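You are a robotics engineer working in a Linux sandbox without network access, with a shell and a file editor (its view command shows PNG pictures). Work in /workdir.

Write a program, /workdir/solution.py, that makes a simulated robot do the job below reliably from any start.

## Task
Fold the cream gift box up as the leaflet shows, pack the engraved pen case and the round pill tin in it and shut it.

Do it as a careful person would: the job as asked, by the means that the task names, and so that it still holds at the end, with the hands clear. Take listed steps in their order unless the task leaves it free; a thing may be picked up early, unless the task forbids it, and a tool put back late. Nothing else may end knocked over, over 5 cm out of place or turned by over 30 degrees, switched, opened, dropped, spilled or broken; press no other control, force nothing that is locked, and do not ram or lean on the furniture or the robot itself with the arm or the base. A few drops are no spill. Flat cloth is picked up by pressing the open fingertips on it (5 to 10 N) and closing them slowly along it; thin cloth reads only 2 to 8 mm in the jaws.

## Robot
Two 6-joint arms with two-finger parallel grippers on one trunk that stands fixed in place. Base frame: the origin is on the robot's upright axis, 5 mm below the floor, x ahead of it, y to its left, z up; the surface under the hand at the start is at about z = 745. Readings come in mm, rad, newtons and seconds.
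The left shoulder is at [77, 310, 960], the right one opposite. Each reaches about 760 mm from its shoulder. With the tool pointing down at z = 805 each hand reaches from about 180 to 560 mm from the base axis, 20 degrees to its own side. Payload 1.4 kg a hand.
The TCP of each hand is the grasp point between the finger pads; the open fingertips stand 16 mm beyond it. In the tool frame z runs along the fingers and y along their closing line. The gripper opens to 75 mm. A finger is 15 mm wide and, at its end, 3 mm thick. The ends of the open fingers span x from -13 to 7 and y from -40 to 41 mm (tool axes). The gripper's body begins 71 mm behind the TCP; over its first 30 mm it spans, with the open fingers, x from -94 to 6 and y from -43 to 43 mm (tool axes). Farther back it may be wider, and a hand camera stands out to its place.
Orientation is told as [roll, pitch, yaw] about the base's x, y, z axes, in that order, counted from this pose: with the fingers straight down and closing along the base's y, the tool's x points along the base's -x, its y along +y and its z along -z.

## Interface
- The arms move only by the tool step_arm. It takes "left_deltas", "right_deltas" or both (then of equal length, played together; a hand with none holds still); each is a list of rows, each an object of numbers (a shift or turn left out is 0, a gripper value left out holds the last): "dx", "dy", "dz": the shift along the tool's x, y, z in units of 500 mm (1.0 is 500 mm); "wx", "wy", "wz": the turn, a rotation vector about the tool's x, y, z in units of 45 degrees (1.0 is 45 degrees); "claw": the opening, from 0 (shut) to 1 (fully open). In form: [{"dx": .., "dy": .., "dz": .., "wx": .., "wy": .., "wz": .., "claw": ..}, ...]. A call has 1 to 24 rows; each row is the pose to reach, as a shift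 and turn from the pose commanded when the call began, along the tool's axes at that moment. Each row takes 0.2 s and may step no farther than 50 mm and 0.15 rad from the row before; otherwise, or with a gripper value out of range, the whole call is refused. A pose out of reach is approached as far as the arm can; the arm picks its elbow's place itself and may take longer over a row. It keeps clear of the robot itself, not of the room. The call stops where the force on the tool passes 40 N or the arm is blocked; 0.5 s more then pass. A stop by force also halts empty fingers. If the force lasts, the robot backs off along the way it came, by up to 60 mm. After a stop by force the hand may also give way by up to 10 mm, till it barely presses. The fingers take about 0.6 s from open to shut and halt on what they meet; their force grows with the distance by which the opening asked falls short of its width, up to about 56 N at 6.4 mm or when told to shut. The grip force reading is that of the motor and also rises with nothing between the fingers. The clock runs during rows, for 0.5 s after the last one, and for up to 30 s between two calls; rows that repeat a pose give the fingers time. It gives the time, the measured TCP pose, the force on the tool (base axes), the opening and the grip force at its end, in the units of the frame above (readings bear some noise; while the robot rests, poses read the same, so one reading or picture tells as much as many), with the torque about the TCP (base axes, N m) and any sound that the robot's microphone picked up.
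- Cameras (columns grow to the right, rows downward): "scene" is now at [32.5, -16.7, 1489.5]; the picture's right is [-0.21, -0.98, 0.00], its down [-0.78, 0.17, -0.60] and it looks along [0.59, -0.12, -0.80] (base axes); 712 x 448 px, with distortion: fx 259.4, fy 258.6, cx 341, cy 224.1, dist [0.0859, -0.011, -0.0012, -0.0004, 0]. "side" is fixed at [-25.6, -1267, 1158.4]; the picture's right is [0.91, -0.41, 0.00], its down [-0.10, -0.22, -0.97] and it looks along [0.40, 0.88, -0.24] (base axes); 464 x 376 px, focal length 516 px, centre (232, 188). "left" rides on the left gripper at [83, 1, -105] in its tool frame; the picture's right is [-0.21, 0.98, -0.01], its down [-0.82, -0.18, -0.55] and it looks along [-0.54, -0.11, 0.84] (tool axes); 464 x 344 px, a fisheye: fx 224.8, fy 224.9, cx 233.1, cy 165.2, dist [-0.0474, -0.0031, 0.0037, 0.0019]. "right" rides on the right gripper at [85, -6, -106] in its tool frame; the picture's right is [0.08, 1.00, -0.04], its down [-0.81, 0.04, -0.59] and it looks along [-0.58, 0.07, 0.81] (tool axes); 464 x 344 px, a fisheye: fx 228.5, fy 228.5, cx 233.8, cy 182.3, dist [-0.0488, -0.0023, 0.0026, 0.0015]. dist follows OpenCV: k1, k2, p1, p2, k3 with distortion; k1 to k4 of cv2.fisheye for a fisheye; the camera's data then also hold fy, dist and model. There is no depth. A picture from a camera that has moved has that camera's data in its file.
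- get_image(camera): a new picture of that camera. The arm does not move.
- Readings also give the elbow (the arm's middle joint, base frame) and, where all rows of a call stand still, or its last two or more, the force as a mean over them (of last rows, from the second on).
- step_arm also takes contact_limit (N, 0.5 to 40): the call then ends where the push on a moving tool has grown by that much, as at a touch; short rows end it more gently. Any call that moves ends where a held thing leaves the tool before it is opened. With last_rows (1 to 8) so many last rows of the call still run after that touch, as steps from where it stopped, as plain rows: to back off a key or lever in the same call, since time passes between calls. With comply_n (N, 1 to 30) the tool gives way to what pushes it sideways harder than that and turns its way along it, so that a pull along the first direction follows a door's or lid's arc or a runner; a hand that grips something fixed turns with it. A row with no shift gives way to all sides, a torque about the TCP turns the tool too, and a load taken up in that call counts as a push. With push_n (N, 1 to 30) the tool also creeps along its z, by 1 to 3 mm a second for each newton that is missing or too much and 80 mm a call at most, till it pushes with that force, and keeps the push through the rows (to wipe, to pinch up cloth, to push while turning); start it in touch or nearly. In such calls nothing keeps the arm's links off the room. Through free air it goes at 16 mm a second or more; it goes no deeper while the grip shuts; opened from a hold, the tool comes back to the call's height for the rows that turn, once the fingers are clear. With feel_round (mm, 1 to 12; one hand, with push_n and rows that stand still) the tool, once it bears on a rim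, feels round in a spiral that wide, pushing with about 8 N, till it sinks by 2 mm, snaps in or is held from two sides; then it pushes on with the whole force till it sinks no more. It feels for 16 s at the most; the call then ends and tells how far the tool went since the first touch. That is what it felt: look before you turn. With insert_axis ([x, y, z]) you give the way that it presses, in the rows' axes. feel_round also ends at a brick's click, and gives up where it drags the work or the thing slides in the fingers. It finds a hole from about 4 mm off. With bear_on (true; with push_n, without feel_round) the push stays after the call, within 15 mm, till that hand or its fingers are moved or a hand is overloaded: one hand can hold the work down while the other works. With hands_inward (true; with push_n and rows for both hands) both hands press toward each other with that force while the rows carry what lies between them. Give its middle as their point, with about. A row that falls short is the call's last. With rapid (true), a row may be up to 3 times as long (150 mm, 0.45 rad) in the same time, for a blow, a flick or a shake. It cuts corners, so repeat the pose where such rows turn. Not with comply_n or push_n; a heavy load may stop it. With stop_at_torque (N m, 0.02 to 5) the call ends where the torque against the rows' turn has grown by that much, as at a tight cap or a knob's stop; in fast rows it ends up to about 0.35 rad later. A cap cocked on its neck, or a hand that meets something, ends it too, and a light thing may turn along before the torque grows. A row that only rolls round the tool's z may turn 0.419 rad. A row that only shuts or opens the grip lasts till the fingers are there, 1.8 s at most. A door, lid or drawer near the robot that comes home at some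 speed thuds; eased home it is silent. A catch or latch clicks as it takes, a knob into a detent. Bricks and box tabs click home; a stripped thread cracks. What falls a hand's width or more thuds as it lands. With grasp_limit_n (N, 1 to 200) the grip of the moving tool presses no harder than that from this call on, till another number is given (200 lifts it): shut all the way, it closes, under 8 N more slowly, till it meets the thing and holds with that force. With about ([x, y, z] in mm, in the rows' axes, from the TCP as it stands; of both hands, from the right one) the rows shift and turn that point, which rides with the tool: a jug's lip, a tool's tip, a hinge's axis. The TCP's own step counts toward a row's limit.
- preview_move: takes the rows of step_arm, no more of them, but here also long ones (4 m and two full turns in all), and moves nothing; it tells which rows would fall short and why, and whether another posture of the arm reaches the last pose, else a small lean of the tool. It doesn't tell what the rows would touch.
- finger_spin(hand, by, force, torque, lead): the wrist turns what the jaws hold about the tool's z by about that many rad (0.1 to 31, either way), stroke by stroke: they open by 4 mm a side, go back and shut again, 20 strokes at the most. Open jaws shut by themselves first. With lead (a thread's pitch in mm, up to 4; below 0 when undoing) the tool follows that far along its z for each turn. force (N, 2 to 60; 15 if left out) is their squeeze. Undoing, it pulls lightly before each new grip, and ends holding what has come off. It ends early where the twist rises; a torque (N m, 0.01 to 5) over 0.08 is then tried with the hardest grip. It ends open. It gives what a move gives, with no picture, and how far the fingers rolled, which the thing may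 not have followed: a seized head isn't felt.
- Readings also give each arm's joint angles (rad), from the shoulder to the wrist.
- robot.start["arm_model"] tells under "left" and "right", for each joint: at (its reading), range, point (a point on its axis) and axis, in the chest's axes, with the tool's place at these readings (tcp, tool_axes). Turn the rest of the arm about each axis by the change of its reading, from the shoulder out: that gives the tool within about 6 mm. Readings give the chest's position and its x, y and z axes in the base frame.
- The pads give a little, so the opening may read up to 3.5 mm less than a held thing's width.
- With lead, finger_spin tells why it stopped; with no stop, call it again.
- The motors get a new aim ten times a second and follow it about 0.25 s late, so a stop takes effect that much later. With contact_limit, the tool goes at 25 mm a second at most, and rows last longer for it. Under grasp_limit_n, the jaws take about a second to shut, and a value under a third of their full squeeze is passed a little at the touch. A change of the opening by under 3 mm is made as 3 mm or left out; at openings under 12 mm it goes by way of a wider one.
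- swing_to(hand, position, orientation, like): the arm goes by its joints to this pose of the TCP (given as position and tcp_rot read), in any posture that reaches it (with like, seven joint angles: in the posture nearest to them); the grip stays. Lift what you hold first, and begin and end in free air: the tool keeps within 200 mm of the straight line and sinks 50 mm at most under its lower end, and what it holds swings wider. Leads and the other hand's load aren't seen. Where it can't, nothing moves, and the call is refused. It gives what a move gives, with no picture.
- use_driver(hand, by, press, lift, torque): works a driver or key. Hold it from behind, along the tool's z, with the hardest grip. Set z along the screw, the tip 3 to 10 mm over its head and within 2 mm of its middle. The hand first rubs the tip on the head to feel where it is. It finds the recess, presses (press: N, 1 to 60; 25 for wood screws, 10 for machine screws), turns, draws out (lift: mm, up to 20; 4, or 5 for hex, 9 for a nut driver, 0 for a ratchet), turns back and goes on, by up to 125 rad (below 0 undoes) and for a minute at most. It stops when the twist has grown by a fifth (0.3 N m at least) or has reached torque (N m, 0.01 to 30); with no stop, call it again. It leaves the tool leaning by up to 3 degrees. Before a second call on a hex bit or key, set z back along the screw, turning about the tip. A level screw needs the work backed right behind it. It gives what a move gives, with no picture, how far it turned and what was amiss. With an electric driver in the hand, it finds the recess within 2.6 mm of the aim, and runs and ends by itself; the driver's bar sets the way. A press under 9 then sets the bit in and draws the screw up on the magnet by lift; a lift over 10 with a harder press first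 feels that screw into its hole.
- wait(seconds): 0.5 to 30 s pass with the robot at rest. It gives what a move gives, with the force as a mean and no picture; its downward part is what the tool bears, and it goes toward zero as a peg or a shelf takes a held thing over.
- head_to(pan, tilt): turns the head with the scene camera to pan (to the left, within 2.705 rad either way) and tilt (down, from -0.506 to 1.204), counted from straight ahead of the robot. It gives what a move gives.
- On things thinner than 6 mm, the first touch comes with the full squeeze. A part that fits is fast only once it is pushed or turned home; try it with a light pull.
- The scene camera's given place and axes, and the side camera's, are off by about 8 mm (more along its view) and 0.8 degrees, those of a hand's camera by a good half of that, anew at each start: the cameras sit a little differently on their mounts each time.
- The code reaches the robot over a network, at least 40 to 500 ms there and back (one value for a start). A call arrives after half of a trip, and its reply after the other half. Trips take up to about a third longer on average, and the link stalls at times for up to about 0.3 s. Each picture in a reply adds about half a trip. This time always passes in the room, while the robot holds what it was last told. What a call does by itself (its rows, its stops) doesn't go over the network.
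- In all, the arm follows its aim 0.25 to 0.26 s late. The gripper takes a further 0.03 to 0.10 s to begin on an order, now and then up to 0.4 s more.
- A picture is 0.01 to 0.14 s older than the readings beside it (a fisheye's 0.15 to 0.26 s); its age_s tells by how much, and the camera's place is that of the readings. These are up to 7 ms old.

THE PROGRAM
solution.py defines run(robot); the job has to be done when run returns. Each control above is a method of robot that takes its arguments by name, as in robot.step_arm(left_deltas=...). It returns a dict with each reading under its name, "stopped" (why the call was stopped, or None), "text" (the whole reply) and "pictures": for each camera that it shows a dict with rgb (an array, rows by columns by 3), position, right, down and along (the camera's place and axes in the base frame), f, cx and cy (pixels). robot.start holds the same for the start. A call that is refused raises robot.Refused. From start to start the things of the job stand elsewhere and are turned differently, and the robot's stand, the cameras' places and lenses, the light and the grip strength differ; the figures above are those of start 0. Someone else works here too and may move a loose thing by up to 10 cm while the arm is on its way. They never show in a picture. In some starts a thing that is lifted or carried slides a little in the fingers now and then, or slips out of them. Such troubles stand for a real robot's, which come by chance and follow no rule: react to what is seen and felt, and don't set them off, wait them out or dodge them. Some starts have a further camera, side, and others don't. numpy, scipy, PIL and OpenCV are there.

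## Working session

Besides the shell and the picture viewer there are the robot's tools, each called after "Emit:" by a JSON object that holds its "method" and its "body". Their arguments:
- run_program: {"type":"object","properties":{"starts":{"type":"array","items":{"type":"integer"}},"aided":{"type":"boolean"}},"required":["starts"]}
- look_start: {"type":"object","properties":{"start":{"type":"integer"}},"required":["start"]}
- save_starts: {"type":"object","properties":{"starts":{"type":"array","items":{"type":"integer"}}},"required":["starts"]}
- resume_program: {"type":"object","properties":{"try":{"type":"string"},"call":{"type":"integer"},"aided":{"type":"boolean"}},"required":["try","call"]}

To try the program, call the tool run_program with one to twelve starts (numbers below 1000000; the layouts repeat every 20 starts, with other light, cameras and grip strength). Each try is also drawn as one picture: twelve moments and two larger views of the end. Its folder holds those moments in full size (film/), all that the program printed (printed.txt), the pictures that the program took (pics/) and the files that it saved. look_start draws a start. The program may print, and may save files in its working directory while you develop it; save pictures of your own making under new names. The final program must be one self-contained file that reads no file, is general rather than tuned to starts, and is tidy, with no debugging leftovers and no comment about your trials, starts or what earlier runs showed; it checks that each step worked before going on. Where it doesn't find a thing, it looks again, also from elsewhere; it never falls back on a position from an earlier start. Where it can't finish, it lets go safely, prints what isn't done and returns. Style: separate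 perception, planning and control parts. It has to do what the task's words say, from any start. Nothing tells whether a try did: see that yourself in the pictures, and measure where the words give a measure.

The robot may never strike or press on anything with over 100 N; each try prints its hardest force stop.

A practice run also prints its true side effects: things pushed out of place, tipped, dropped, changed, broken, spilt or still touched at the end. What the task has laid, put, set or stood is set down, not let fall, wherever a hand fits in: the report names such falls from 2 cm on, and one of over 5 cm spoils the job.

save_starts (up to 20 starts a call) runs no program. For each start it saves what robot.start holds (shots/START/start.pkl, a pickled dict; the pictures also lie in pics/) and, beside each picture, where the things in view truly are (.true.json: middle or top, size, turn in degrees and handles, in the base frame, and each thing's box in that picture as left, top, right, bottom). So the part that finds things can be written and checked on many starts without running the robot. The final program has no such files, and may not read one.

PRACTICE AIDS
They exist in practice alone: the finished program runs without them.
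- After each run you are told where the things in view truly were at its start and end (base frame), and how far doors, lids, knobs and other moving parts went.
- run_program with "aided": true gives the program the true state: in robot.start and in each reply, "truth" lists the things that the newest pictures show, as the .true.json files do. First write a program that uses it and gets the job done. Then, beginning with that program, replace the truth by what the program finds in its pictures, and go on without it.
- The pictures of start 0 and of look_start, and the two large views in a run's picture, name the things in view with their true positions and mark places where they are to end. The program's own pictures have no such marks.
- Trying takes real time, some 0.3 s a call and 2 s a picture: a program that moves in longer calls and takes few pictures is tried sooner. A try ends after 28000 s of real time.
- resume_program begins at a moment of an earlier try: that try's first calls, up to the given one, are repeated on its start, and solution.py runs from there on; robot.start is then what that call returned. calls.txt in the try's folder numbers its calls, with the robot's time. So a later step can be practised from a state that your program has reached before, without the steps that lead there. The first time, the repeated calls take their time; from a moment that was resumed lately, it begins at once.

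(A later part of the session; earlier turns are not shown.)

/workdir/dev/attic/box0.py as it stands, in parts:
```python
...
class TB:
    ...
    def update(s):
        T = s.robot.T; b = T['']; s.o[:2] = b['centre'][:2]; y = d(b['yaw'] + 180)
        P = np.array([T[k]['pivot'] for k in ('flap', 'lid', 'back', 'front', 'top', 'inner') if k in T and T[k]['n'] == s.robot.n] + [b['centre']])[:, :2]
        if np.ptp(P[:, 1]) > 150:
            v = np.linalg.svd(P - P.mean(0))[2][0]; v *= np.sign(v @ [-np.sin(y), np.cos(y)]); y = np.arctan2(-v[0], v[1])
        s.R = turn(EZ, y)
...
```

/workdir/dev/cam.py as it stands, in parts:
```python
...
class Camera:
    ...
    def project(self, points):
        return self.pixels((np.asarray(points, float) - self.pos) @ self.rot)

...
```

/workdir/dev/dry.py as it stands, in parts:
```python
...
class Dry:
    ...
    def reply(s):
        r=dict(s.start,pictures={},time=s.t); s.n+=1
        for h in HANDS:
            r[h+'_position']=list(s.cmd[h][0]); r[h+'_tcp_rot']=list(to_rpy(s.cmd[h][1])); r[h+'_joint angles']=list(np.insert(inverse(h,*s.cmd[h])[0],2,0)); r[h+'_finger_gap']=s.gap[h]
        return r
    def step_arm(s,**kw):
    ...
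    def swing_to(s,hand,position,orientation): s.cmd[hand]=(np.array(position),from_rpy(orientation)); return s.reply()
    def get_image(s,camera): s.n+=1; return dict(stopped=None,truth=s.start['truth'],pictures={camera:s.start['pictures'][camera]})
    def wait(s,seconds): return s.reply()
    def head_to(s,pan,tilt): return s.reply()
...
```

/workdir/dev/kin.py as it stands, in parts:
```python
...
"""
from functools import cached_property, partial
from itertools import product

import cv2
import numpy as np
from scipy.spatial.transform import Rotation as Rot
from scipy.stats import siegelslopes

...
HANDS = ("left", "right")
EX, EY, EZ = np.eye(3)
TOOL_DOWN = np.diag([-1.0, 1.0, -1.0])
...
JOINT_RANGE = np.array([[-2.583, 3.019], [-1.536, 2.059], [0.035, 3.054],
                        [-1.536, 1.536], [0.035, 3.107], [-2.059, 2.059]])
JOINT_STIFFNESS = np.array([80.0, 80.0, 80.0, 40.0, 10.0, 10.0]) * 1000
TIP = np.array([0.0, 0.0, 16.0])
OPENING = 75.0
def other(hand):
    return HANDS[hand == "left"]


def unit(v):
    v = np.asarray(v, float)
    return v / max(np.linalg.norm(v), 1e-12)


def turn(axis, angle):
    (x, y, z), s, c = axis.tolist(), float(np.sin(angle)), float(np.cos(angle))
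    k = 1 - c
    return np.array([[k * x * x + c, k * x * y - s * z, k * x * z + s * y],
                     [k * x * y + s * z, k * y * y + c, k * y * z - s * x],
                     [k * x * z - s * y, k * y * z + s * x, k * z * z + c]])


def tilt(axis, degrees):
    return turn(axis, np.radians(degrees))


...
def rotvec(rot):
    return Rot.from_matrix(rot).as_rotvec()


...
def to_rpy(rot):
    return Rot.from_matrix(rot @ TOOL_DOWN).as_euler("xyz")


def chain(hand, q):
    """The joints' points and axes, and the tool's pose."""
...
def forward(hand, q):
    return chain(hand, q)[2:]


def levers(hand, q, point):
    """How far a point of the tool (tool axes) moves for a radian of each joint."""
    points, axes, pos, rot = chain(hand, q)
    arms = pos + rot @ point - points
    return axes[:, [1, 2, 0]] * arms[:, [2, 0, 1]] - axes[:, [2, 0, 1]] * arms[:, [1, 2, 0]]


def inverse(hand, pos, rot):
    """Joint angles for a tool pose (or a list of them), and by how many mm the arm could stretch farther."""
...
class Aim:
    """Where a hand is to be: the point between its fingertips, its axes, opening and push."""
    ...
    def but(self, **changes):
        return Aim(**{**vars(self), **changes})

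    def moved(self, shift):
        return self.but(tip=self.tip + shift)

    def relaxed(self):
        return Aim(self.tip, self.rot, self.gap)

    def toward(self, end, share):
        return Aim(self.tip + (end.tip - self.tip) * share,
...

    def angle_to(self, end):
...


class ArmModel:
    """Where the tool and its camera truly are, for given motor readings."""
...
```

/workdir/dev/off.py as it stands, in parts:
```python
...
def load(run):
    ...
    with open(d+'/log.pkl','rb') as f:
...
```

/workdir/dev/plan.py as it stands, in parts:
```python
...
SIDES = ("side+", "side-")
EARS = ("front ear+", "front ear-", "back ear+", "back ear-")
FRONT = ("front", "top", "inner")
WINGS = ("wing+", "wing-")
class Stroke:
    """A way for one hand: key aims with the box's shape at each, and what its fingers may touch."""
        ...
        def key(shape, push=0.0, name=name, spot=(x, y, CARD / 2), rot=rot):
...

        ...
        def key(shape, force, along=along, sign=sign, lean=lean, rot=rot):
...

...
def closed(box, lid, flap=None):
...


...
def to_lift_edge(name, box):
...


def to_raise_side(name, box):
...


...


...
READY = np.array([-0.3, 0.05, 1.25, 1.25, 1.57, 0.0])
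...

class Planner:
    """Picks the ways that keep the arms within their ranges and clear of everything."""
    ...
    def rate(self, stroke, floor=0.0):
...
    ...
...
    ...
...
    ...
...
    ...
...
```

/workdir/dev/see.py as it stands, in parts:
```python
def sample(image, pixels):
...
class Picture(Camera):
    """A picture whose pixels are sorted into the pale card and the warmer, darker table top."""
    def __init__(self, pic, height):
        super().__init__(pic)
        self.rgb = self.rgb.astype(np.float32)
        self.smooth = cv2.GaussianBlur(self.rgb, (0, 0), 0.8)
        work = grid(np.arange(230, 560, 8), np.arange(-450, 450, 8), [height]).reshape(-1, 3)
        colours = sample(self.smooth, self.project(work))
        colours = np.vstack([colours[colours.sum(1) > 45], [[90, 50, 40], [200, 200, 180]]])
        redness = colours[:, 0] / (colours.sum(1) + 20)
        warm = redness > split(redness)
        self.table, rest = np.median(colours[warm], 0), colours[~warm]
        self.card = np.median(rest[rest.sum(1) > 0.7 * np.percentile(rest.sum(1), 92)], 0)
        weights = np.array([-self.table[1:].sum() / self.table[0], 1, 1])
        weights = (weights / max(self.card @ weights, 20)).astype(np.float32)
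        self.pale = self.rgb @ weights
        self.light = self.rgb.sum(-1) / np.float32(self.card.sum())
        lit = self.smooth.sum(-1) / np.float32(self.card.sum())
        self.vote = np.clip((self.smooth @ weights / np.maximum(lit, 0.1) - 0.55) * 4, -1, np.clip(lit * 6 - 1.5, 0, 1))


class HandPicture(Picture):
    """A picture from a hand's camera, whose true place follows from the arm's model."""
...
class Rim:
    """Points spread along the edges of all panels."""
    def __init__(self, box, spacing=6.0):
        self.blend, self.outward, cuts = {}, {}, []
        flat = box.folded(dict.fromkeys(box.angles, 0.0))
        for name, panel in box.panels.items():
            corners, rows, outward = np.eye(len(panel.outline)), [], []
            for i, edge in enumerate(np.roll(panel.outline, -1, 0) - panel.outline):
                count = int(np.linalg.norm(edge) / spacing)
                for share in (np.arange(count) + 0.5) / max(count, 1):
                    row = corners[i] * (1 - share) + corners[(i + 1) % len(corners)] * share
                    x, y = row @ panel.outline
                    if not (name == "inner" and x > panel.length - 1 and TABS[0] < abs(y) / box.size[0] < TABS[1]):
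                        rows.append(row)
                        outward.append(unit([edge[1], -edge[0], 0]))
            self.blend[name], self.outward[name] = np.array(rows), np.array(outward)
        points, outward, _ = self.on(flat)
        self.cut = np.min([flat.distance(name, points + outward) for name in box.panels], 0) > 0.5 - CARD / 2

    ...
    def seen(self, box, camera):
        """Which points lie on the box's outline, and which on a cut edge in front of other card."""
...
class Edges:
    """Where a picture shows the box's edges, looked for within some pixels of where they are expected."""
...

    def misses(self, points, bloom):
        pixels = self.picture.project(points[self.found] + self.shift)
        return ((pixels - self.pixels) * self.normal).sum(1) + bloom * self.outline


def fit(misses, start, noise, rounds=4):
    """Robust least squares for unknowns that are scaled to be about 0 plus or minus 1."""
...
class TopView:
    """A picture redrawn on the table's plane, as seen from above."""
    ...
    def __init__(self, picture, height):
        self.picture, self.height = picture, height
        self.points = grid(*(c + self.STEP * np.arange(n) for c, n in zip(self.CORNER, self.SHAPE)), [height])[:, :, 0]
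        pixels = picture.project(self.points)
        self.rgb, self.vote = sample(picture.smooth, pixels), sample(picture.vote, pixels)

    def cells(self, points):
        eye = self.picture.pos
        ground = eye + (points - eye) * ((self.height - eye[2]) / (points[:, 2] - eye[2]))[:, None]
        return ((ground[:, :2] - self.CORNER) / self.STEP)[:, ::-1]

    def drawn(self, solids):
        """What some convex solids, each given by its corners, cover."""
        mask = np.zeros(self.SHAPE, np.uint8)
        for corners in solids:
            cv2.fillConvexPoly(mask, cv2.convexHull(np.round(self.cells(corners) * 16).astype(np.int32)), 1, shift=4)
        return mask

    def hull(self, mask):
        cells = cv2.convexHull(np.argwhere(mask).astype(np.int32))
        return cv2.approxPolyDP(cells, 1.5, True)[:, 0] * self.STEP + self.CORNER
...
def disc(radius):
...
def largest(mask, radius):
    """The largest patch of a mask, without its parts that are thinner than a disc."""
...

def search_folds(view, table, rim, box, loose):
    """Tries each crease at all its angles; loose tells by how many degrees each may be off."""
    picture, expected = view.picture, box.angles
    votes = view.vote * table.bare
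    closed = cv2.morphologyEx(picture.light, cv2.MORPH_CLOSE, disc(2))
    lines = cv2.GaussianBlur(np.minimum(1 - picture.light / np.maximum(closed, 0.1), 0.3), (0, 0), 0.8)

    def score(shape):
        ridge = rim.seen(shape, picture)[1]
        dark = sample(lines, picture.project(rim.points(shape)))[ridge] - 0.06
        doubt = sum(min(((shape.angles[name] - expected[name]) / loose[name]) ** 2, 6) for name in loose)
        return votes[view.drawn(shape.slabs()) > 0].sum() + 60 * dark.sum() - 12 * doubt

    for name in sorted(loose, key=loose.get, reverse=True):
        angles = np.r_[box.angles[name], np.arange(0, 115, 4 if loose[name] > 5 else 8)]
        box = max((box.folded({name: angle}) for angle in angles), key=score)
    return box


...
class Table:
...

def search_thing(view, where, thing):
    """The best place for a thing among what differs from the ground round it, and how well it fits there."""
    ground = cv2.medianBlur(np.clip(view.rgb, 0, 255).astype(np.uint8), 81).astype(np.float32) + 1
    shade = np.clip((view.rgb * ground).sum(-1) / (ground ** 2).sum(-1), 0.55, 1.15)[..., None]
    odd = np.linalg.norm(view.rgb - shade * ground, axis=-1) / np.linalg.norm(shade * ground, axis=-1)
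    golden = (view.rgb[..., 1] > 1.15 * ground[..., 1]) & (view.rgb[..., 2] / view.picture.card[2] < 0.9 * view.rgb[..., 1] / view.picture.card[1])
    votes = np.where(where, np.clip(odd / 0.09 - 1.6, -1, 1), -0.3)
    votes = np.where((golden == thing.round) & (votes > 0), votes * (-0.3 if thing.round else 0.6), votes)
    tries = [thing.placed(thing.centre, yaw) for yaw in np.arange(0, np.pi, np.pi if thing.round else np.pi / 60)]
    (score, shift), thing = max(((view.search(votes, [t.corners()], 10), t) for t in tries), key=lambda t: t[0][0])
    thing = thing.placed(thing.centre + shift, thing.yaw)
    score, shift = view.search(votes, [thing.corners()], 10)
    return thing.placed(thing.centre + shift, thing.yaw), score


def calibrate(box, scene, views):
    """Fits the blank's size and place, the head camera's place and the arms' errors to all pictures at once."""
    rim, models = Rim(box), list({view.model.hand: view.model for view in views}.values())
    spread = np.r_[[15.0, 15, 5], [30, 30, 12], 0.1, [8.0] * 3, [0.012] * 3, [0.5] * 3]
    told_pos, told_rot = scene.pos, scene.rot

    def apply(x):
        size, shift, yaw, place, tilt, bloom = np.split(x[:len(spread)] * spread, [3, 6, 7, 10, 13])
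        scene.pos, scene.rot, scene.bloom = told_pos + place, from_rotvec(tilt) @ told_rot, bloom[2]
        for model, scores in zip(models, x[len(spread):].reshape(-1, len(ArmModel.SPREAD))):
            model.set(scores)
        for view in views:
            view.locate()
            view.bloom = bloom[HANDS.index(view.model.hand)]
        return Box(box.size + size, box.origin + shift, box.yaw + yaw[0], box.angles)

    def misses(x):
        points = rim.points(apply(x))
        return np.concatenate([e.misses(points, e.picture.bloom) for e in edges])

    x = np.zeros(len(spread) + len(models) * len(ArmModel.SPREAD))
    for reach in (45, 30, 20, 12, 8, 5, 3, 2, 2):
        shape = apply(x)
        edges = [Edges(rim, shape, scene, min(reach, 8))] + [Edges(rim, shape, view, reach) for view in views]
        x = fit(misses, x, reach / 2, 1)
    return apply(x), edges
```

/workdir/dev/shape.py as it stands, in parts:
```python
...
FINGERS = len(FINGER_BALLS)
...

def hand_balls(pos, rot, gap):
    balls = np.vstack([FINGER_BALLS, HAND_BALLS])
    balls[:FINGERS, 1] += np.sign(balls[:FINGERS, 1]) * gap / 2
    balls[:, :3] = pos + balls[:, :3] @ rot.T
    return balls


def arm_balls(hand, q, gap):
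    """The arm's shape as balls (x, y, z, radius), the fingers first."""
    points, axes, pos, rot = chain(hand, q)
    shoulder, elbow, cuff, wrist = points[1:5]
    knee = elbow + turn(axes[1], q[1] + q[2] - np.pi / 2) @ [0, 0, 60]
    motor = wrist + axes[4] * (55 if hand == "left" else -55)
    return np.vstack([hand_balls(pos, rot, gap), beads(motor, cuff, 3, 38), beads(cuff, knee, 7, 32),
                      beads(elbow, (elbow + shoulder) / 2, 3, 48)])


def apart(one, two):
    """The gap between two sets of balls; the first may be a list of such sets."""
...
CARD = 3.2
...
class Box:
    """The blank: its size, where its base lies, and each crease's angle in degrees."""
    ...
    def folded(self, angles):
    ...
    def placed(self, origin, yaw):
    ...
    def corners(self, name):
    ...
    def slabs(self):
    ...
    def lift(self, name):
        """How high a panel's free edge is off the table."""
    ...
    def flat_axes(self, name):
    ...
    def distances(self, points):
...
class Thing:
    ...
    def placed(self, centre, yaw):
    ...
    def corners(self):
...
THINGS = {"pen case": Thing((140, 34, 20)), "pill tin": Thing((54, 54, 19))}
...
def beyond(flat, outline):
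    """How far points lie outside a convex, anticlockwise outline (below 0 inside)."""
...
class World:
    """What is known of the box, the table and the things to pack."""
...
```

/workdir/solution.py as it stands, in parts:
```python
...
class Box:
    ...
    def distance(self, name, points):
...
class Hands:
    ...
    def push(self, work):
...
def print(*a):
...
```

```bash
    spots = [("lid", box.panels["lid"].length / 2 - x, y, 0) for x in (35, 0) for y in (0, 30, -30)]
    return hooks(shapes, name, (0, 20, -20)), holds([pressed, shapes[-1]], spots, 22, box)


def to_shut(box):
    return closers(box), tuckers(box)


def to_carry(goal, box):
    shapes = [box.toward(goal, share) for share in (0, 0.5, 1)]
    return [[stroke for name in SIDES if box.angles[name] > 55
             for stroke in pinches(name, edge_grips(box, name, 22, (0, 35, -35)), shapes, 22)]]


def to_drag(goal, box):
    shapes = [box.toward(goal, share) for share in (0, 0.5, 1)]
    return (holds(shapes, [("base", x, box.size[1] / 2 - 25, abs(x) / 20) for x in (0, 50, -50)], 5),
            holds(shapes, [("lid", box.size[1] / 2, y, abs(y) / 20) for y in (0, 50, -50)], 5))


def to_move_thing(name, thing, goals, box):
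    """A thing is taken across its width and set down at one of the goals, lifted just over what is in its way."""
    for goal in goals:
        way = np.linspace(thing.centre, goal.centre, 30)
        near = np.linalg.norm(box.balls[:, None, :2] - way[:, :2], axis=-1).min(1) < thing.size[0] / 2 + 15
        level = max(box.balls[near, 2].max(initial=0), thing.centre[2]) + 20
        spins = product(range(0, 360, 30), range(0, 360, 90)) if thing.round else product((0, 180), (0, 180))
        for hand, (first, last), lean in product(HANDS, spins, (0, 15, -15, 30, -30, 42, -42)):
            low = EZ * (3 + 9 * abs(np.sin(np.radians(lean))))
            take = Aim(thing.centre + low, thing.rot @ tilt(EZ, first) @ tilt(EY, lean) @ TOOL_DOWN, min(thing.size[1] + 26, OPENING))
            put = Aim(goal.centre + low, goal.rot @ tilt(EZ, last) @ tilt(EY, lean) @ TOOL_DOWN, thing.size[1] + 12)
            if take.angle_to(put) < 2.6:
                lifted, over = (aim.but(tip=[*aim.tip[:2], level + low[2]], gap=thing.size[1]) for aim in (take, put))
                aims = [take.moved(70 * EZ), take, lifted, lifted.toward(over, 0.5), over, put, put.moved(80 * EZ)]
                yield Stroke(hand, [(aim, box) for aim in aims], (name, *box.lying), abs(lean) / 5 + take.angle_to(put), goal=goal)


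def seat(name, box):
    """Where a thing is to lie in the box."""
    along = box.size[1] * (0.16 if THINGS[name].round else -0.22)
    return THINGS[name].placed(box.point("base", [0, along, CARD / 2]), box.yaw)


def packed(thing, box):
    reach = np.abs((thing.corners() - box.point("base", [0, -3, 0])) @ box.rot).max(0)
    return (reach[:2] < box.size[:2] / 2 - [11, 16]).all()


# ======================================================================================
# Planning: choosing strokes, places for the box and ways through the air
# ======================================================================================

ENOUGH = 25.0
READY = np.array([-0.3, 0.05, 1.25, 1.25, 1.57, 0.0])


class Places:
    """Many places (x, y, yaw) for the box, to which whatever goes with it can be moved at once."""

    def __init__(self, box, places):
        self.box, self.places = box, places
        self.rots = Rot.from_rotvec(np.outer(places[:, 2] - box.yaw, EZ)).as_matrix()
        self.shifts = np.column_stack([places[:, :2], np.full(len(places), box.origin[2])]) - self.rots @ box.origin

    def moved(self, balls, which=slice(None)):
        points = balls[:, :3] @ self.rots[which].transpose(0, 2, 1) + self.shifts[which, None]
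        return np.concatenate([points, np.broadcast_to(balls[:, 3:], (*points.shape[:2], 1))], -1)

    def box_at(self, index):
        return self.box.placed([*self.places[index, :2], self.box.origin[2]], self.places[index, 2])


def leeway(q, spare):
    """How far joint angles are from the ends of the arm's reach, roughly in mm."""
    return np.minimum((np.minimum(q - JOINT_RANGE[:, 0], JOINT_RANGE[:, 1] - q).min(-1) - 0.03) * 200, (spare - 3) * 1.5)


class Planner:
    """Picks the ways that keep the arms within their ranges and clear of everything."""

    DECK_EDGE, DECK_MIDDLE, DECK_HALF = 170.0, 822.0, 33.0

    def __init__(self, models, world):
        self.models, self.world = models, world
        self.chance = np.random.default_rng(0)

    def off_furniture(self, balls):
        """How far balls are from the robot's deck and from the leaflet."""
        p, r, table = balls[..., :3], balls[..., 3], self.world.table
        gaps = np.hypot(np.maximum(p[..., 0] - self.DECK_EDGE, 0), np.maximum(abs(p[..., 2] - self.DECK_MIDDLE) - self.DECK_HALF, 0)) - 12
        if table and table.leaflet:
            middle, axes, half = table.leaflet
            gaps = np.minimum(gaps, np.linalg.norm(np.maximum(abs((p - middle) @ axes) - half, 0), axis=-1) - 5 - self.world.doubt)
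        return (gaps - r).min(-1)

    def off_things(self, balls, touch=()):
        return min([apart(balls[FINGERS * (name in touch):], thing.balls) for name, thing in self.world.things.items()], default=ENOUGH)

    def on_table(self, balls):
        """How far fingertips that are down on the table are from its edge."""
        tips = balls[..., [0, FINGERS // 2], :3]
        return np.where(tips[..., 2] < self.world.box.origin[2] + 10, -beyond(tips[..., :2], self.world.table.outline), ENOUGH).min(-1)

    @staticmethod
    def off_box(balls, box, touch=()):
        p, r = balls[:, :3], balls[:, 3]
        slack = np.where(np.arange(len(r)) < FINGERS, 10.0, 0.0) - r
        gaps = box.distances(p) + slack
        gaps[[name in touch for name in box.panels], :FINGERS] = ENOUGH
        return min(gaps.min(), (p[:, 2] - box.origin[2] + slack)[r > 4].min() * 1.5)

    def rate(self, stroke, floor=0.0):
        """Notes a stroke's smallest margin, unless that is under the floor."""
        hand, postures, margin, swept = stroke.hand, [], ENOUGH, []
        for aim in stroke.aims:
            q, spare = self.models[hand].joints(aim)
            postures.append([q, q + levers(hand, q, TIP) @ aim.push / JOINT_STIFFNESS] if aim.push.any() else [q])
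            margin = min(margin, leeway(np.array(postures[-1]), spare).min())
            if margin < floor:
                return False
        for (aim, box), posture in zip(stroke.keys, postures):
            balls = [arm_balls(hand, q, aim.gap) for q in posture]
            margin = min(margin, self.off_furniture(balls[0]), self.off_furniture(balls[-1]) + 5,
                         self.off_things(balls[0], stroke.touch), self.off_box(balls[0], box, stroke.touch),
                         self.on_table(balls[0]) if aim.push.any() else ENOUGH)
            if margin < floor:
                return False
            swept += [b[b[:, 3] > 4] for b in balls]
        stroke.margin, stroke.balls = margin, np.vstack(swept)
        return True

    def ranked(self, strokes, count):
        best = []
        for stroke in sorted(strokes, key=lambda s: s.cost):
            floor = best[-1].margin - best[-1].cost + stroke.cost if len(best) == count else 0.0
            if floor >= ENOUGH:
                break
            if self.rate(stroke, max(floor, 0.0)):
                best = sorted(best + [stroke], key=lambda s: s.cost - s.margin)[:count]
        return best

    def choose(self, choices, vary=0.0):
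        """The best stroke for each hand that a step takes, and their margin. With vary, chance has a say."""
        works, *helps = [list(strokes) for strokes in choices]
        for stroke in works:
            stroke.cost += self.chance.uniform(0, vary)
        works = self.ranked(works, 20 if helps else 1)
        if not works or not helps:
            return works, works[0].margin if works else -1
        best, score = ([], -1), -np.inf
        for work, hold in product(works, self.ranked(helps[0], 50)):
            margin, cost = min(work.margin, hold.margin), work.cost + hold.cost
            if work.hand != hold.hand and margin - cost > score:
                cost += max(abs(np.cross(aim.tip - hold.aims[1].tip, aim.push)[2]) for aim in work.aims) / 50
                margin = min(margin, apart(work.balls, hold.balls) - 12) if margin - cost > score else 0
                if margin > 0 and margin - cost > score:
                    best, score = ([work, hold], margin), margin - cost
        return best

    def screen(self, strokes, places):
        """A quick guess at how good each hand's best stroke would be with the box at each of the places."""
        best = {hand: np.full(len(places.places), -np.inf) for hand in HANDS}
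        for stroke in sorted(strokes, key=lambda s: s.cost):
            shapes = [hand_balls(aim.pos, aim.rot, aim.gap) for aim in stroke.aims]
            own = min(self.off_box(balls, box, stroke.touch) for balls, (_, box) in zip(shapes, stroke.keys))
            floor = np.maximum(best[stroke.hand] + stroke.cost, 0)
            margin = np.full(len(floor), min(own, ENOUGH))
            for aim in stroke.aims:
                live = np.flatnonzero(margin > floor)
                pose = places.rots[live] @ aim.pos + places.shifts[live], places.rots[live] @ aim.rot
                margin[live] = np.minimum(margin[live], leeway(*self.models[stroke.hand].rough_joints(*pose)))
            for aim, balls in zip(stroke.aims, shapes):
                live = np.flatnonzero(margin > floor)
                moved = places.moved(balls, live)
                margin[live] = np.minimum(margin[live], np.minimum(self.off_furniture(moved), self.on_table(moved) if aim.push.any() else ENOUGH))
            best[stroke.hand] = np.where(margin > floor, margin - stroke.cost, best[stroke.hand])
        return np.array([best[hand] for hand in HANDS])

    def stands(self, places):
        """How far the box, at each place, is from the furniture and from tipping off the table."""
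        box = places.box
        feet = [[*box.origin + box.rot @ [x * box.size[0], y * box.size[1], 0], 0] for x in (0.3, -0.3) for y in (0.5, -0.8)]
        return np.minimum(self.off_furniture(places.moved(box.balls)), -beyond(places.moved(np.array(feet))[..., :2], self.world.table.outline).max(-1))

    def better_places(self, step):
        """Places for the box at which a step looks possible, the most promising first."""
        box = self.world.box
        square = np.pi * np.round(box.yaw / np.pi)
        home = np.array([375, 60 * np.cos(square), square])
        places = home + self.chance.normal(size=(2500, 3)) * [55, 110, 0.4]
        places = Places(box, np.vstack([home, places[self.stands(Places(box, places)) > 6][:1200]]))
        scores = [self.screen(strokes, places) for strokes in step(box)]
        score = np.minimum(scores[0], scores[-1][::-1] + 5).max(0) if len(scores) > 1 else scores[0].max(0)
        for centre in (home, [*box.origin[:2], box.yaw]):
            score -= np.linalg.norm((places.places - centre) * [1, 0.6, 200], axis=1) / 40
        for thing in self.world.things.values():
            score -= 8 * (apart(places.moved(box.balls), thing.balls) < 30)
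        while np.isfinite(score).any():
            best = score.argmax()
            yield places.box_at(best)
            score -= 6 * np.exp(-(((places.places - places.places[best]) / [25, 70, 0.2]) ** 2).sum(1))
            score[best] = -np.inf

    def sweep(self, goal):
        """What the box passes through on its way to a goal, or None if furniture is in that way."""
        box = self.world.box
        way = Places(box, np.linspace([*box.origin[:2], box.yaw], [*goal.origin[:2], goal.yaw], 9))
        gaps = self.stands(way)
        return way.moved(box.balls).reshape(-1, 4) if gaps.min() >= min(gaps[0] - 1, 0) else None

    def spare_spots(self, name, taken):
        """Places on the table for a thing, well clear of some balls; the nearest first."""
        thing, spots = self.world.things[name], []
        for x, y, yaw in product(range(260, 600, 40), range(-600, 601, 40), [0] if thing.round else [thing.yaw, 0]):
            spot = thing.placed([x, y, self.world.box.origin[2]], yaw)
            others = [apart(spot.balls, t.balls) for t in self.world.things.values() if t is not thing]
            if min(apart(spot.balls, taken) - 30, self.off_furniture(spot.balls), *others,
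                   -beyond(spot.balls[:, :2], self.world.table.outline).max() - 20) > 40:
                spots.append(spot)
        return sorted(spots, key=lambda spot: np.linalg.norm(spot.centre - thing.centre) - abs(spot.centre[1]) / 2)

    def viewpoints(self, hand, count):
        """Postures, as unlike as can be, from which the hand's camera sees much of the blank."""
        box, chance, postures = self.world.box, self.chance, []
        for _ in range(6000):
            rot = tilt(EZ, chance.uniform(0, 360)) @ tilt(EY, chance.uniform(0, 50)) @ tilt(EZ, chance.uniform(0, 360)) @ TOOL_DOWN
            aim = Aim(box.point("base", chance.uniform([-140, -300, 55], [140, 190, 120])), rot)
            sights = (box.balls[:, :3] - aim.pos) @ rot - [84, 0, -105]
            seen = np.mean(sights @ [-0.45, 0, 0.89] > 0.77 * np.linalg.norm(sights, axis=1))
            own_side = aim.tip[1] * (1 if hand == "left" else -1) > -130
            if seen > 0.25 and own_side and len(postures) < 10 * count and self.rate(Stroke(hand, [(aim, box)]), 20):
                postures.append(self.models[hand].joints(aim)[0])
        chosen, weights = [READY], np.array([1.5, 1.5, 1.5, 1, 1, 0.6])
        for _ in range(min(count, len(postures))):
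            chosen.append(max(postures, key=lambda q: np.linalg.norm((q - chosen) * weights, axis=1).min()))
        for i in range(1, len(chosen)):
            chosen[i:] = sorted(chosen[i:], key=lambda q, last=chosen[i - 1]: np.abs(q - last).sum())
        return [self.models[hand].aim(q, 0) for q in chosen[1:]]

    def route(self, hand, start, goal, gap, box, blocker):
        """Joint angles that lead from a start to a goal, round the box and the other arm."""
        def clear(q):
            balls = arm_balls(hand, q, gap)
            return min(self.off_furniture(balls), self.off_things(balls), apart(balls, blocker) - 12,
                       self.off_box(balls, box) if box else ENOUGH)

        def free(q0, q1):
            return all(clear(q) >= needed for q in np.linspace(q0, q1, int(np.abs(q1 - q0) @ [16, 16, 12, 8, 7, 4]) + 2))

        most = needed = min(ENOUGH, clear(start), clear(goal)) - 2
        if free(start, goal):
            return [start, goal]
        for eased, spread in product((0, 5, 10), np.linspace(0.05, 0.8, 250)):
            needed = most - eased
            vias = [np.clip(start + (goal - start) * share + (self.chance.normal(size=6) * 0.7 - np.eye(6)[1]) * spread,
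                            JOINT_RANGE[:, 0] + 0.3, JOINT_RANGE[:, 1] - 0.1) for share in np.sort(self.chance.random(2))]
            route = [start, *vias, goal]
            if min(map(clear, vias)) >= needed and all(map(free, route, route[1:])):
                return route
        return None
P
python3 - <<'P'
import sys; sys.argv=['x']
exec(open('/workdir/dev/kin.py').read())
import pickle
print(forward('left',np.array([-0.3, 0.05, 1.25, 1.25, 1.57, 0.0])))
for s in range(20):
    st=pickle.load(open(f'/workdir/shots/{s}/start.pkl','rb')); print(s,np.round(st['left_position']),np.round(st['right_position']),end='; ')
q=np.random.rand(5,6)*.5+[0,.2,1,.5,1.2,0]; P=[forward('left',x) for x in q]; print(abs(inverse('left',np.array([p[0] for p in P]),np.array([p[1] for p in P]))[0]-q).max(), abs(inverse('left',*P[0])[0]-q[0]).max())
print(st.keys()); print(st['pictures']['scene'].keys())
P
```

```text
(array([ 395.0807425 ,  403.5139998 , 1123.02086857]), array([[-7.92980430e-01, -2.95095850e-01,  5.33010766e-01],
       [-2.45297592e-01,  9.55467426e-01,  1.64045995e-01],
       [-5.57683717e-01, -6.60993801e-04, -8.30053272e-01]]))
0 [ 270.  454. 1020.] [ 316. -535.  957.]; 1 [321.  92. 949.] [ 308. -130. 1006.]; 2 [365. 238. 950.] [ 363. -468.  952.]; 3 [286. 424. 953.] [ 316. -235.  956.]; 4 [ 295.  415. 1005.] [ 329. -217.  984.]; 5 [ 294.  157. 1025.] [265. -51. 954.]; 6 [275. 452. 967.] [ 247. -473. 1008.]; 7 [282. 277. 960.] [ 304. -390.  957.]; 8 [244. 486. 981.] [261. -74. 982.]; 9 [327. 215. 942.] [ 371. -456.  942.]; 10 [ 242.  491. 1002.] [ 353. -489.  948.]; 11 [267. 455. 955.] [ 356. -169.  956.]; 12 [303. 560. 948.] [ 307. -124.  975.]; 13 [357. 167. 949.] [ 310. -120.  949.]; 14 [272.  30. 951.] [ 327. -214.  950.]; 15 [341. 505. 953.] [ 313. -542.  953.];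 16 [307. 128. 959.] [263. -76. 991.]; 17 [239. 496. 990.] [ 319. -100.  948.]; 18 [355. 325. 960.] [ 296. -403.  957.]; 19 [271.  42. 962.] [ 266. -580.  962.]; 1.1102230246251565e-15 1.1102230246251565e-16
dict_keys(['stopped', 'text', 'time', 'left_position', 'left_tcp_rot', 'left_ft_force', 'left_torque', 'left_finger_gap', 'left_grip_force', 'left_joint angles', 'left_elbow', 'right_position', 'right_tcp_rot', 'right_ft_force', 'right_torque', 'right_finger_gap', 'right_grip_force', 'right_joint angles', 'right_elbow', 'chest position', 'chest axes', 'head pan, tilt', 'pictures', 'arm_model'])
dict_keys(['position', 'right', 'down', 'along', 'f', 'cx', 'cy', 'fy', 'dist', 'model', 'age_s', 'rgb'])
```

```bash
cd /workdir/dev; python3 - <<'P'
s=open('kin.py').read()
s=s.replace("from functools import","from contextlib import contextmanager, suppress\nfrom functools import").replace("from itertools import product","from itertools import islice, product")
open('kin.py','w').write(s)
s=open('cam.py').read()
s=s.replace('''import cv2


''','''

# ======================================================================================
# Perception
# ======================================================================================

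''')
open('cam.py','w').write(s)

s=open('see.py').read()
s=s.replace('''        self.cut = np.min([flat.distance(name, points + outward) for name in box.panels], 0) > 0.5 - CARD / 2''','''        self.cut = flat.distances(points + outward).min(0) > 0.5 - CARD / 2''')
s=s.replace('''        self.rgb = self.rgb.astype(np.float32)
''','''        self.rgb, self.bloom = self.rgb.astype(np.float32), 0.0
''')
s=s.replace('''    def misses(self, points, bloom):''','''    def misses(self, points):''').replace("+ bloom * self.outline","+ self.picture.bloom * self.outline").replace("e.misses(points, e.picture.bloom)","e.misses(points)")
s=s.replace('''        self.rgb, self.vote = sample(picture.smooth, pixels), sample(picture.vote, pixels)
''','''        self.rgb, self.vote = sample(picture.smooth, pixels), sample(picture.vote, pixels)
        self.shown = sample(np.ones_like(picture.vote), pixels) > 0.99

    def keep(self, mask):
        self.shown &= mask
        self.vote *= self.shown

    def hide(self, balls):
        """Leaves out what some balls cover."""
        mask, eye = np.zeros(self.SHAPE, np.uint8), self.picture.pos
        balls = balls[balls[:, 2] < eye[2] - 30]
        stretch = (eye[2] - self.height) * np.linalg.norm(balls[:, :3] - eye, axis=1) / (eye[2] - balls[:, 2]) ** 2
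        for cell, radius in zip(self.cells(balls[:, :3]).astype(int).tolist(), (balls[:, 3] + 5) * stretch / self.STEP):
            cv2.circle(mask, cell, int(radius), 1, -1)
        self.keep(mask == 0)
''')
a=s.index('def search_folds(')
b=s.index('def search_thing(')
s=s[:a]+'''def search_folds(view, rim, box, loose):
    """Tries each crease at all its angles; loose tells by how many degrees each may be off."""
    picture, expected = view.picture, box.angles
    filled = cv2.morphologyEx(picture.light, cv2.MORPH_CLOSE, disc(2))
    lines = cv2.GaussianBlur(np.minimum(1 - picture.light / np.maximum(filled, 0.1), 0.3), (0, 0), 0.8)

    def score(shape):
        ridge = rim.seen(shape, picture)[1]
        dark = sample(lines, picture.project(rim.points(shape)))[ridge] - 0.06
        doubt = sum(min(((shape.angles[name] - expected[name]) / loose[name]) ** 2, 6) for name in loose)
        return view.vote[view.drawn(shape.slabs()) > 0].sum() + 60 * dark.sum() - 12 * doubt

    for name in sorted(loose, key=loose.get, reverse=True):
        angles = np.r_[box.angles[name], np.arange(0, 115, 4 if loose[name] > 5 else 8)]
        box = max((box.folded({name: angle}) for angle in angles), key=score)
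    return box


def fit_box(picture, rim, box, loose):
    """Brings the box's edges onto the picture's."""
    spread = np.r_[15, 15, 0.08, list(loose.values())]

    def shape(x):
        x = x * spread
        angles = {name: max(box.angles[name] + change, -3) for name, change in zip(loose, x[3:])}
        return box.placed(box.origin + [x[0], x[1], 0], box.yaw + x[2]).folded(angles)

    x = np.zeros(len(spread))
    for reach in (4, 3, 2, 1.5):
        edges = Edges(rim, shape(x), picture, reach)
        x = fit(lambda x, edges=edges: edges.misses(rim.points(shape(x))), x, reach / 2, 2)
    return shape(x)


def misfit(view, box):
    """The area in square cm where the table shows in place of card, and that where card shows beside the box."""
    mask = view.drawn(box.slabs())
    missing = (cv2.erode(mask, disc(1)) > 0) & (view.vote < -0.5) & (view.rgb.sum(-1) > 0.5 * view.picture.table.sum())
    extra = (cv2.dilate(mask, disc(15)) > cv2.dilate(mask, disc(2))) & (view.vote > 0.8)
    return np.array([missing.sum(), extra.sum()]) * view.STEP ** 2 / 100


class Table:
    """The table top's outline, the part of the picture that shows it, and the leaflet that stands on it."""

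    def __init__(self, view, box):
        blank = cv2.dilate(view.drawn(box.slabs()), disc(5)) > 0
        top = largest(((view.vote < 0) | blank) & (view.rgb.sum(-1) > 0.3 * view.picture.table.sum()), 14)
        top &= self.beyond_near_edge(view, top, blank)
        self.outline = view.hull(top & ~blank)
        within = beyond(view.points[..., :2], self.outline) < -4
        board = largest(within & (view.vote > 0.3) & ~blank, 12)
        self.bare = within & (cv2.dilate(board.astype(np.uint8), disc(6)) == 0)
        self.leaflet = self.stand(view, board) if board.sum() * view.STEP ** 2 > 9000 else None

    @staticmethod
    def beyond_near_edge(view, top, blank):
        """Cuts off the table's legs, which show below its near edge."""
        x, y = view.points[..., 0], view.points[..., 1]
        first, columns = top.argmax(0), np.arange(top.shape[1])
        open_edge = top.any(0) & ~blank[first, columns] & (abs(y[0]) < 420)
        slope, start = siegelslopes(x[first, columns][open_edge], y[0, open_edge])
        return x > start + slope * y - 3

    @staticmethod
    def stand(view, board):
        """A plate that rises from the leaflet's lower edge: its middle, axes and half size."""
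        hull = view.hull(board)
        sides = np.roll(hull, -1, 0) - hull
        along = unit([*sides[sides[:, 1].argmin()], 0])
        back = np.cross(EZ, along)
        points = view.points[board]
        foot = points[points @ back < (points @ back).min() + 30] @ along
        up = unit(EZ + 0.3 * back)
        middle = back * ((points @ back).min() - 4) + along * (foot.min() + foot.max()) / 2 + EZ * view.height + up * 155
        return middle, np.column_stack([along, up, np.cross(along, up)]), np.array([np.ptp(foot) / 2 + 10, 175, 0])


'''+s[b:]
s=s.replace("    return apply(x), edges\n","    return apply(x), np.array([e.share for e in edges])\n")
s=s.replace('''to all pictures at once."""''','''to all pictures at once.

    Also tells what share of the blank's outline was found in each picture.
    """''')
s+='''

class Eyes:
    """Takes pictures and keeps the world up to date from them."""

    def __init__(self, robot, arms, world):
        self.robot, self.arms, self.world = robot, arms, world
        self.height, self.first, self.rim = 745.0, None, None

    def shot(self, camera):
        return self.robot.get_image(camera=camera)["pictures"][camera]

    def through(self, hand):
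        return HandPicture(self.shot(hand), self.height, self.arms.models[hand], self.arms.q[hand], self.arms.pull(hand))

    def overview(self):
        picture = Picture(self.shot("scene"), self.height)
        picture.pos, picture.rot, picture.bloom = self.first.pos, self.first.rot, self.first.bloom
        return self.from_above(picture)

    def from_above(self, picture):
        view = TopView(picture, self.height)
        view.keep(self.world.table.bare)
        for hand in HANDS:
            view.hide(self.arms.balls(hand))
        return view

    def box_view(self):
        view = self.overview()
        for thing in self.world.things.values():
            view.hide(thing.balls)
        return view

    def find_blank(self):
        for pan, nod in ((0, 1.1), (0.25, 1.0), (-0.25, 1.0)):
            self.robot.head_to(pan=pan, tilt=nod)
            self.robot.wait(seconds=1)
            shot = self.shot("scene")
            view, finds = TopView(Picture(shot, self.height), self.height), []
            for yaw in (0, np.pi):
                box = search_box(view, Box((195, 175, 51), (420, 0, self.height), yaw), range(-88, 90, 4))[0]
                picture = Picture(shot, self.height)
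                finds.append((*calibrate(box, picture, []), picture))
            box, share, self.first = max(finds, key=lambda find: find[1][0])
            if share[0] > 0.5:
                self.adopt(box)
                return True
        return False

    def learn(self, views):
        box, shares = calibrate(self.world.box, self.first, views)
        hands = np.array([view.model.hand for view in views])
        if all(np.median(shares[1:][hands == hand]) > 0.45 for hand in HANDS):
            self.adopt(box)
            self.world.doubt = 0.0

    def adopt(self, box):
        self.height, self.rim = box.origin[2], Rim(box)
        self.world.box, self.world.table = box, Table(TopView(self.first, self.height), box)

    def box_moved(self):
        return misfit(self.box_view(), self.world.box)[0] > 9

    def track(self, expected):
        """Finds the box again: it may be as a move was to leave it, as it was before, or otherwise."""
        before, view, finds = self.world.box, self.box_view(), []
        changed = {name: 12.0 for name, angle in expected.angles.items() if angle != before.angles[name]}
        loose = {name: changed.get(name, 1.5) for name in before.panels if name != "base"}
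        for turns, searched in ((range(-10, 11, 2), changed), (range(-60, 61, 3), loose)):
            for box, _ in sorted((search_box(view, guess, turns) for guess in {expected, before}), key=lambda find: -find[1]):
                box = search_folds(view, self.rim, fit_box(view.picture, self.rim, box, {}), searched)
                finds.append(fit_box(view.picture, self.rim, box, {n: s for n, s in loose.items() if n in changed or box.angles[n]}))
                self.world.box = min(finds, key=lambda find: misfit(view, find).sum())
                if misfit(view, self.world.box).sum() < 7:
                    return

    def find_thing(self, name, hand=None, near=None):
        """Looks for a thing from the head or from a hand, everywhere or near a guess."""
        view, box = self.from_above(self.through(hand)) if hand else self.overview(), self.world.box
        if near:
            view.keep(cv2.dilate(view.drawn([near.corners()]), disc(20)) > 0)
        for thing in (thing for known, thing in self.world.things.items() if known != name):
            view.hide(thing.balls)
        base, *rest = box.slabs()
        view.keep((cv2.dilate(view.drawn(rest), disc(2)) == 0))
        thing, score = search_thing(view, view.shown, THINGS[name].placed((near.centre if near else box.origin), 0))
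        if score > 0.3:
            inside = (np.abs((thing.centre - box.origin) @ box.rot)[:2] < box.size[:2] / 2).all()
            self.world.things[name] = thing.placed([*thing.centre[:2], self.height + CARD * inside], thing.yaw)
        return score > 0.3
'''
open('see.py','w').write(s)
P
cat > ctl.py <<'P'


# ======================================================================================
# Control
# ======================================================================================

class Stopped(Exception):
    """A move was cut short."""


class Failed(Exception):
    """A step can't be done or didn't work."""


def subdivided(ways, parts):
    """Cuts the legs of the hands' ways alike, each into as many parts as any hand needs."""
    rows = {hand: [] for hand in ways}
    for legs in zip(*(zip(way, way[1:]) for way in ways.values())):
        count = int(np.ceil(max(1, *(parts(*leg) for leg in legs))))
        for hand, (start, end) in zip(ways, legs):
            rows[hand] += [start.toward(end, k / count) for k in range(1, count)] + [end]
    return rows


class Arms:
    """Moves the fingertips along true paths, allowing for the joints' errors, friction and give."""

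    FRICTION = np.array([0.0045, 0.014, 0.009, 0.007, 0.009, 0.008])
    DROOP = np.array([0.0, 0.0, 0.002, 0.0, 0.0, 0.0])

    def __init__(self, robot):
        self.robot, self.clicks = robot, 0
        self.models = {hand: ArmModel(hand) for hand in HANDS}
        self.drive = {hand: np.zeros(6) for hand in HANDS}
        self.read(robot.start)
        self.sent = {hand: self.command(hand, self.q[hand], OPENING) for hand in HANDS}
        self.aim = {hand: self.at(hand) for hand in HANDS}

    def read(self, reply):
        self.reply = reply
        self.q = {hand: np.delete(reply[hand + "_joint angles"], 2) for hand in HANDS}
        self.clicks += sum(line.count("click") for line in reply["text"].splitlines() if "heard" in line)

    @staticmethod
    def command(hand, q, gap):
        pos, rot = forward(hand, q)
        return Aim(pos + rot @ TIP, rot, gap)

    def gap(self, hand):
        return float(np.clip(self.reply[hand + "_finger_gap"], 0, OPENING))

    def pull(self, hand):
        """Which way each motor pulls, from -1 to 1."""
        return np.tanh((inverse(hand, self.sent[hand].pos, self.sent[hand].rot)[0] - self.q[hand]) / 0.004)

    def at(self, hand):
        return self.models[hand].aim(self.q[hand], self.gap(hand), self.pull(hand))

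    def joints(self, hand, aim):
        return self.models[hand].joints(aim)[0]

    def balls(self, hand):
        return arm_balls(hand, self.q[hand], self.at(hand))

    def shortfall(self, hand):
        """The push that would bring the fingertips to where they are aimed."""
        arms = levers(hand, self.q[hand], TIP)
        return np.linalg.solve(arms.T @ (arms / JOINT_STIFFNESS[:, None]), self.aim[hand].tip - self.at(hand).tip)

    def move(self, ways, step=30.0, rest=0, **options):
        """Leads the hands through their aims together; step is the longest row in mm."""
        def parts(start, end):
            return max(np.linalg.norm(end.tip - start.tip) / step, start.angle_to(end) / min(0.1, step / 100),
                       abs(end.gap - start.gap) / 25, np.linalg.norm(end.push - start.push) / 2.5)

        ways = {hand: way if isinstance(way, list) else [way] for hand, way in ways.items()}
        legs = max(map(len, ways.values()))
        rows = subdivided({hand: [self.aim[hand]] + way + way[-1:] * (legs - len(way)) for hand, way in ways.items()}, parts)
        self.play({hand: aims + aims[-1:] * rest for hand, aims in rows.items()}, **options)

    def travel(self, hand, route, gap):
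        """Moves a hand through free air along a list of joint angles."""
        aims = []
        for start, end in zip(route, route[1:]):
            count = int(max(np.abs(end - start)[:3].sum() / 0.085, np.abs(end - start).sum() / 0.14)) + 1
            aims += [self.models[hand].aim(q, gap) for q in np.linspace(start, end, count + 1)[1:]]
        self.play({hand: aims})

    def play(self, aims, **options):
        """Sends one row for each aim, or more where the robot's limits ask for it."""
        rows = subdivided({hand: [self.sent[hand]] + [self.advance(hand, aim) for aim in way] for hand, way in aims.items()},
                          lambda start, end: max(np.linalg.norm(end.pos - start.pos) / 48, start.angle_to(end) / 0.145))
        for first in range(0, max(map(len, rows.values())), 24):
            deltas = {hand + "_deltas": self.deltas(hand, way[first:first + 24]) for hand, way in rows.items()}
            self.read(self.robot.step_arm(**deltas, **options))
            short = [hand for hand in rows if self.reply["stopped"] or hand + " hand out of reach" in self.reply["text"]]
            for hand in short:
                self.sent[hand] = self.command(hand, self.q[hand], self.gap(hand))
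            if short:
                self.aim.update({hand: self.at(hand) for hand in rows})
                raise Stopped(self.reply["stopped"] or "out of reach")

    def advance(self, hand, aim):
        """Takes on the next aim and gives the pose that has to be asked for."""
        q = self.joints(hand, aim)
        self.drive[hand] = np.clip(self.drive[hand] + (q - self.joints(hand, self.aim[hand])) / 0.002, -1, 1)
        self.aim[hand] = aim
        q = q + self.drive[hand] * (self.FRICTION + self.models[hand].play) - self.DROOP
        q = q + levers(hand, q, TIP) @ aim.push / JOINT_STIFFNESS
        return self.command(hand, np.clip(q, JOINT_RANGE[:, 0] + 0.02, JOINT_RANGE[:, 1] - 0.02), np.clip(aim.gap, 0, OPENING))

    def deltas(self, hand, commands):
        start, self.sent[hand] = self.sent[hand], commands[-1]
        rows = [[*(c.pos - start.pos) @ start.rot / 500, *rotvec(start.rot.T @ c.rot) / (np.pi / 4), np.clip(c.gap / OPENING, 0, 1)]
                for c in commands]
        return [dict(zip(("dx", "dy", "dz", "wx", "wy", "wz", "claw"), map(float, row))) for row in rows]

    def settle(self, hand):
        """Makes the robot's commanded pose agree with the one kept here, which a stop upsets."""
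        with suppress(self.robot.Refused):
            sent = self.sent[hand]
            self.read(self.robot.swing_to(hand=hand, position=sent.pos.tolist(), orientation=to_rpy(sent.rot).tolist()))
P
cat > act.py <<'P'


class Hands:
    """Carries out the planned strokes."""

    FULL_GRIP = 200

    def __init__(self, arms, planner, world):
        self.arms, self.planner, self.world = arms, planner, world
        self.hold = None

    def go(self, hand, aim, box=None):
        arms = self.arms
        start, goal = arms.joints(hand, arms.aim[hand]), arms.joints(hand, aim)
        if np.abs(goal - start).max() > 0.01:
            route = self.planner.route(hand, start, goal, aim.gap, box or self.world.box, arms.balls(other(hand)))
            if route is None:
                raise Stopped("no free way for the " + hand + " hand")
            arms.travel(hand, route, aim.gap)

    def hover(self, stroke):
        self.go(stroke.hand, *stroke.keys[0])

    def park(self, hand, box=None):
        self.go(hand, self.arms.models[hand].aim(READY, self.arms.aim[hand].gap), box)

    def leave(self, *strokes):
        for stroke in strokes:
            self.park(stroke.hand, stroke.keys[-1][1])

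    def let_go(self):
        """Opens both hands, draws them out of whatever they touch and takes them away."""
        arms = self.arms
        hands = sorted(HANDS, key=lambda hand: self.hold is not None and self.hold.hand == hand)
        self.hold = None
        for hand in hands:
            here = arms.at(hand)
            if self.world.box and here.tip[2] < self.world.box.origin[2] + 260:
                loose = here.but(gap=min(here.gap + 16, OPENING) if here.gap > 1 else 0)
                ways = [[loose.moved(-out * here.rot[:, 2]), loose.moved(up * EZ - out * here.rot[:, 2])]
                        for out, up in ((35, 55), (15, 60), (35, 20), (0, 50), (0, 20))]
                way = next((way for way in ways if all(leeway(*arms.models[hand].joints(aim)) > 0 for aim in way)), ways[-1])
                with suppress(Stopped):
                    arms.move({hand: [here, loose, loose]}, grasp_limit_n=self.FULL_GRIP)
                with suppress(Stopped):
                    arms.move({hand: way}, step=10)
        for hand in hands * 2:
            with suppress(Stopped):
                self.park(hand)
        for hand in hands:
            arms.settle(hand)

    @contextmanager
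    def holding(self, work, hold):
        """Brings the working hand to its start and away again, while the other one holds the blank down."""
        if hold:
            way = [hold.key(hold.first.toward(hold.shapes[0], share)) for share in np.linspace(0, 1, 4)]
            self.hold = hold
            self.arms.move({hold.hand: way + [hold.aims[1]]}, step=10)
        self.hover(work)
        yield
        self.leave(work)
        if hold:
            self.arms.move({hold.hand: way[::-1] + [hold.aims[0]]}, step=15)
            self.hold = None
            self.park(hold.hand, work.keys[-1][1].folded({"base": 0}))

    def braced(self, hand, aims, **options):
        """Moves the working hand while the holding hand takes up a share of its sideways push."""
        ways = {hand: aims}
        if self.hold:
            held = self.hold.aims[1]
            ways[other(hand)] = [held.but(push=held.push - aim.push * [0.55, 0.55, 0]) for aim in aims]
        self.arms.move(ways, **options)

    def roll(self, stroke):
        arms, hand, pose = self.arms, stroke.hand, stroke.pose
        axis = unit(rotvec(pose(10, 0, 0, 0).rot @ pose(0, 0, 0, 0).rot.T))
        wide, span = stroke.length + 8, stroke.length - 1.5

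        def rock(level, width, force, step):
            """Tips the hand until the finger on the card just bears most of the push, or just doesn't."""
            for _ in range(6):
                share = 0.5 - 1000 * (axis @ arms.reply[hand + "_torque"]) / width / max(arms.reply[hand + "_ft_force"][2], 5)
                if (share > 0.7) == (step > 0):
                    break
                level += step
                arms.move({hand: pose(level, 0, width, width, force)})
            return level

        level = -np.degrees(3.0 / wide)
        arms.move({hand: [pose(level, 0, wide, wide), pose(level, 0, wide, wide, 10)]}, step=5)
        level = rock(level, wide, 10, 0.9)
        arms.play({hand: [pose(level, 0, width, width, 10) for width in (wide - 3.2, wide - 6.4, span, span)]})
        arms.move({hand: pose(level - 0.8, 0, span, span, 27)})
        level = rock(rock(level - 0.8, span, 27, -0.8), span, 27, 0.45)
        arms.play({hand: [pose(level, 0, span, span - 8, 27)]}, grasp_limit_n=17)
        for k, angle in enumerate((8, 20, stroke.top)):
            arms.move({hand: pose(angle, 0, span, span - 11.5 - 3.2 * k, 27 - k)}, step=4, rest=8 * (k == 2), grasp_limit_n=18 + k / 2)
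        arms.move({hand: pose(stroke.top * 0.6, 0, span, arms.aim[hand].gap, 16)}, step=6)
        arms.play({hand: [pose(stroke.top * 0.6, 0, span + 8, span + 8, force) for force in (12, 8, 4, 0)]}, grasp_limit_n=self.FULL_GRIP)
        arms.move({hand: stroke.aims[-1]}, step=12)
        self.leave(stroke)

    def follow(self, work, limit):
        """Pushes a panel through its course, with as much force as the card needs, and tells that force."""
        arms, hand, shapes = self.arms, work.hand, work.shapes
        tips = np.array([work.key(shape, 0).tip for shape in shapes])
        run = np.r_[0, np.cumsum(np.linalg.norm(np.diff(tips, axis=0), axis=1))]
        self.braced(hand, [work.aims[1], work.key(shapes[0], 0), work.key(shapes[0], 1)], step=6)
        at, force, stalls = 0, 2.5, 0
        for _ in range(50):
            ahead = min(np.searchsorted(run, run[at] + 10), len(run) - 1)
            self.braced(hand, [work.key(shapes[i], force) for i in ((at + ahead + 1) // 2, ahead)], step=8)
            passed = ((arms.at(hand).tip - tips) * np.gradient(tips, axis=0)).sum(1) > 0
            reached = next((i for i in range(max(at - 4, 0), len(run)) if not passed[i]), len(run) - 1)
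            stalls += run[reached] - run[at] < 2 and force >= limit
            force = float(np.clip(force + np.clip((run[ahead] - run[reached]) * 0.17, -2.5, 2), 1, limit))
            at = reached
            if stalls == 2 or run[-1] - run[at] <= 2:
                break
        return force

    def hook(self, work, hold):
        with self.holding(work, hold):
            force, shapes = self.follow(work, 16), work.shapes
            self.braced(work.hand, [work.key(shapes[-1], force)], rest=12)
            self.braced(work.hand, [work.key(shapes[len(shapes) * 7 // 8], force / 2), work.key(shapes[len(shapes) * 3 // 4], 0),
                                    *work.aims[-2:]], step=8)

    def curl(self, work, hold):
        arms, hand = self.arms, work.hand
        with self.holding(work, hold):
            force = max(self.follow(work, 20), 12)
            for share in np.linspace(0, 1, 6):
                shape = work.shapes[-1].toward(work.home, share)
                gap = (work.key(work.home, 0, 0).tip - work.key(shape, 0, 0).tip) @ shape.flat_axes("inner")[:, 0] + 3 * CARD
                arms.move({hand: work.key(shape, 0, gap).but(push=-force * EZ)})
            arms.move({hand: work.key(work.home, 0, 10).but(gap=0)}, rest=5)
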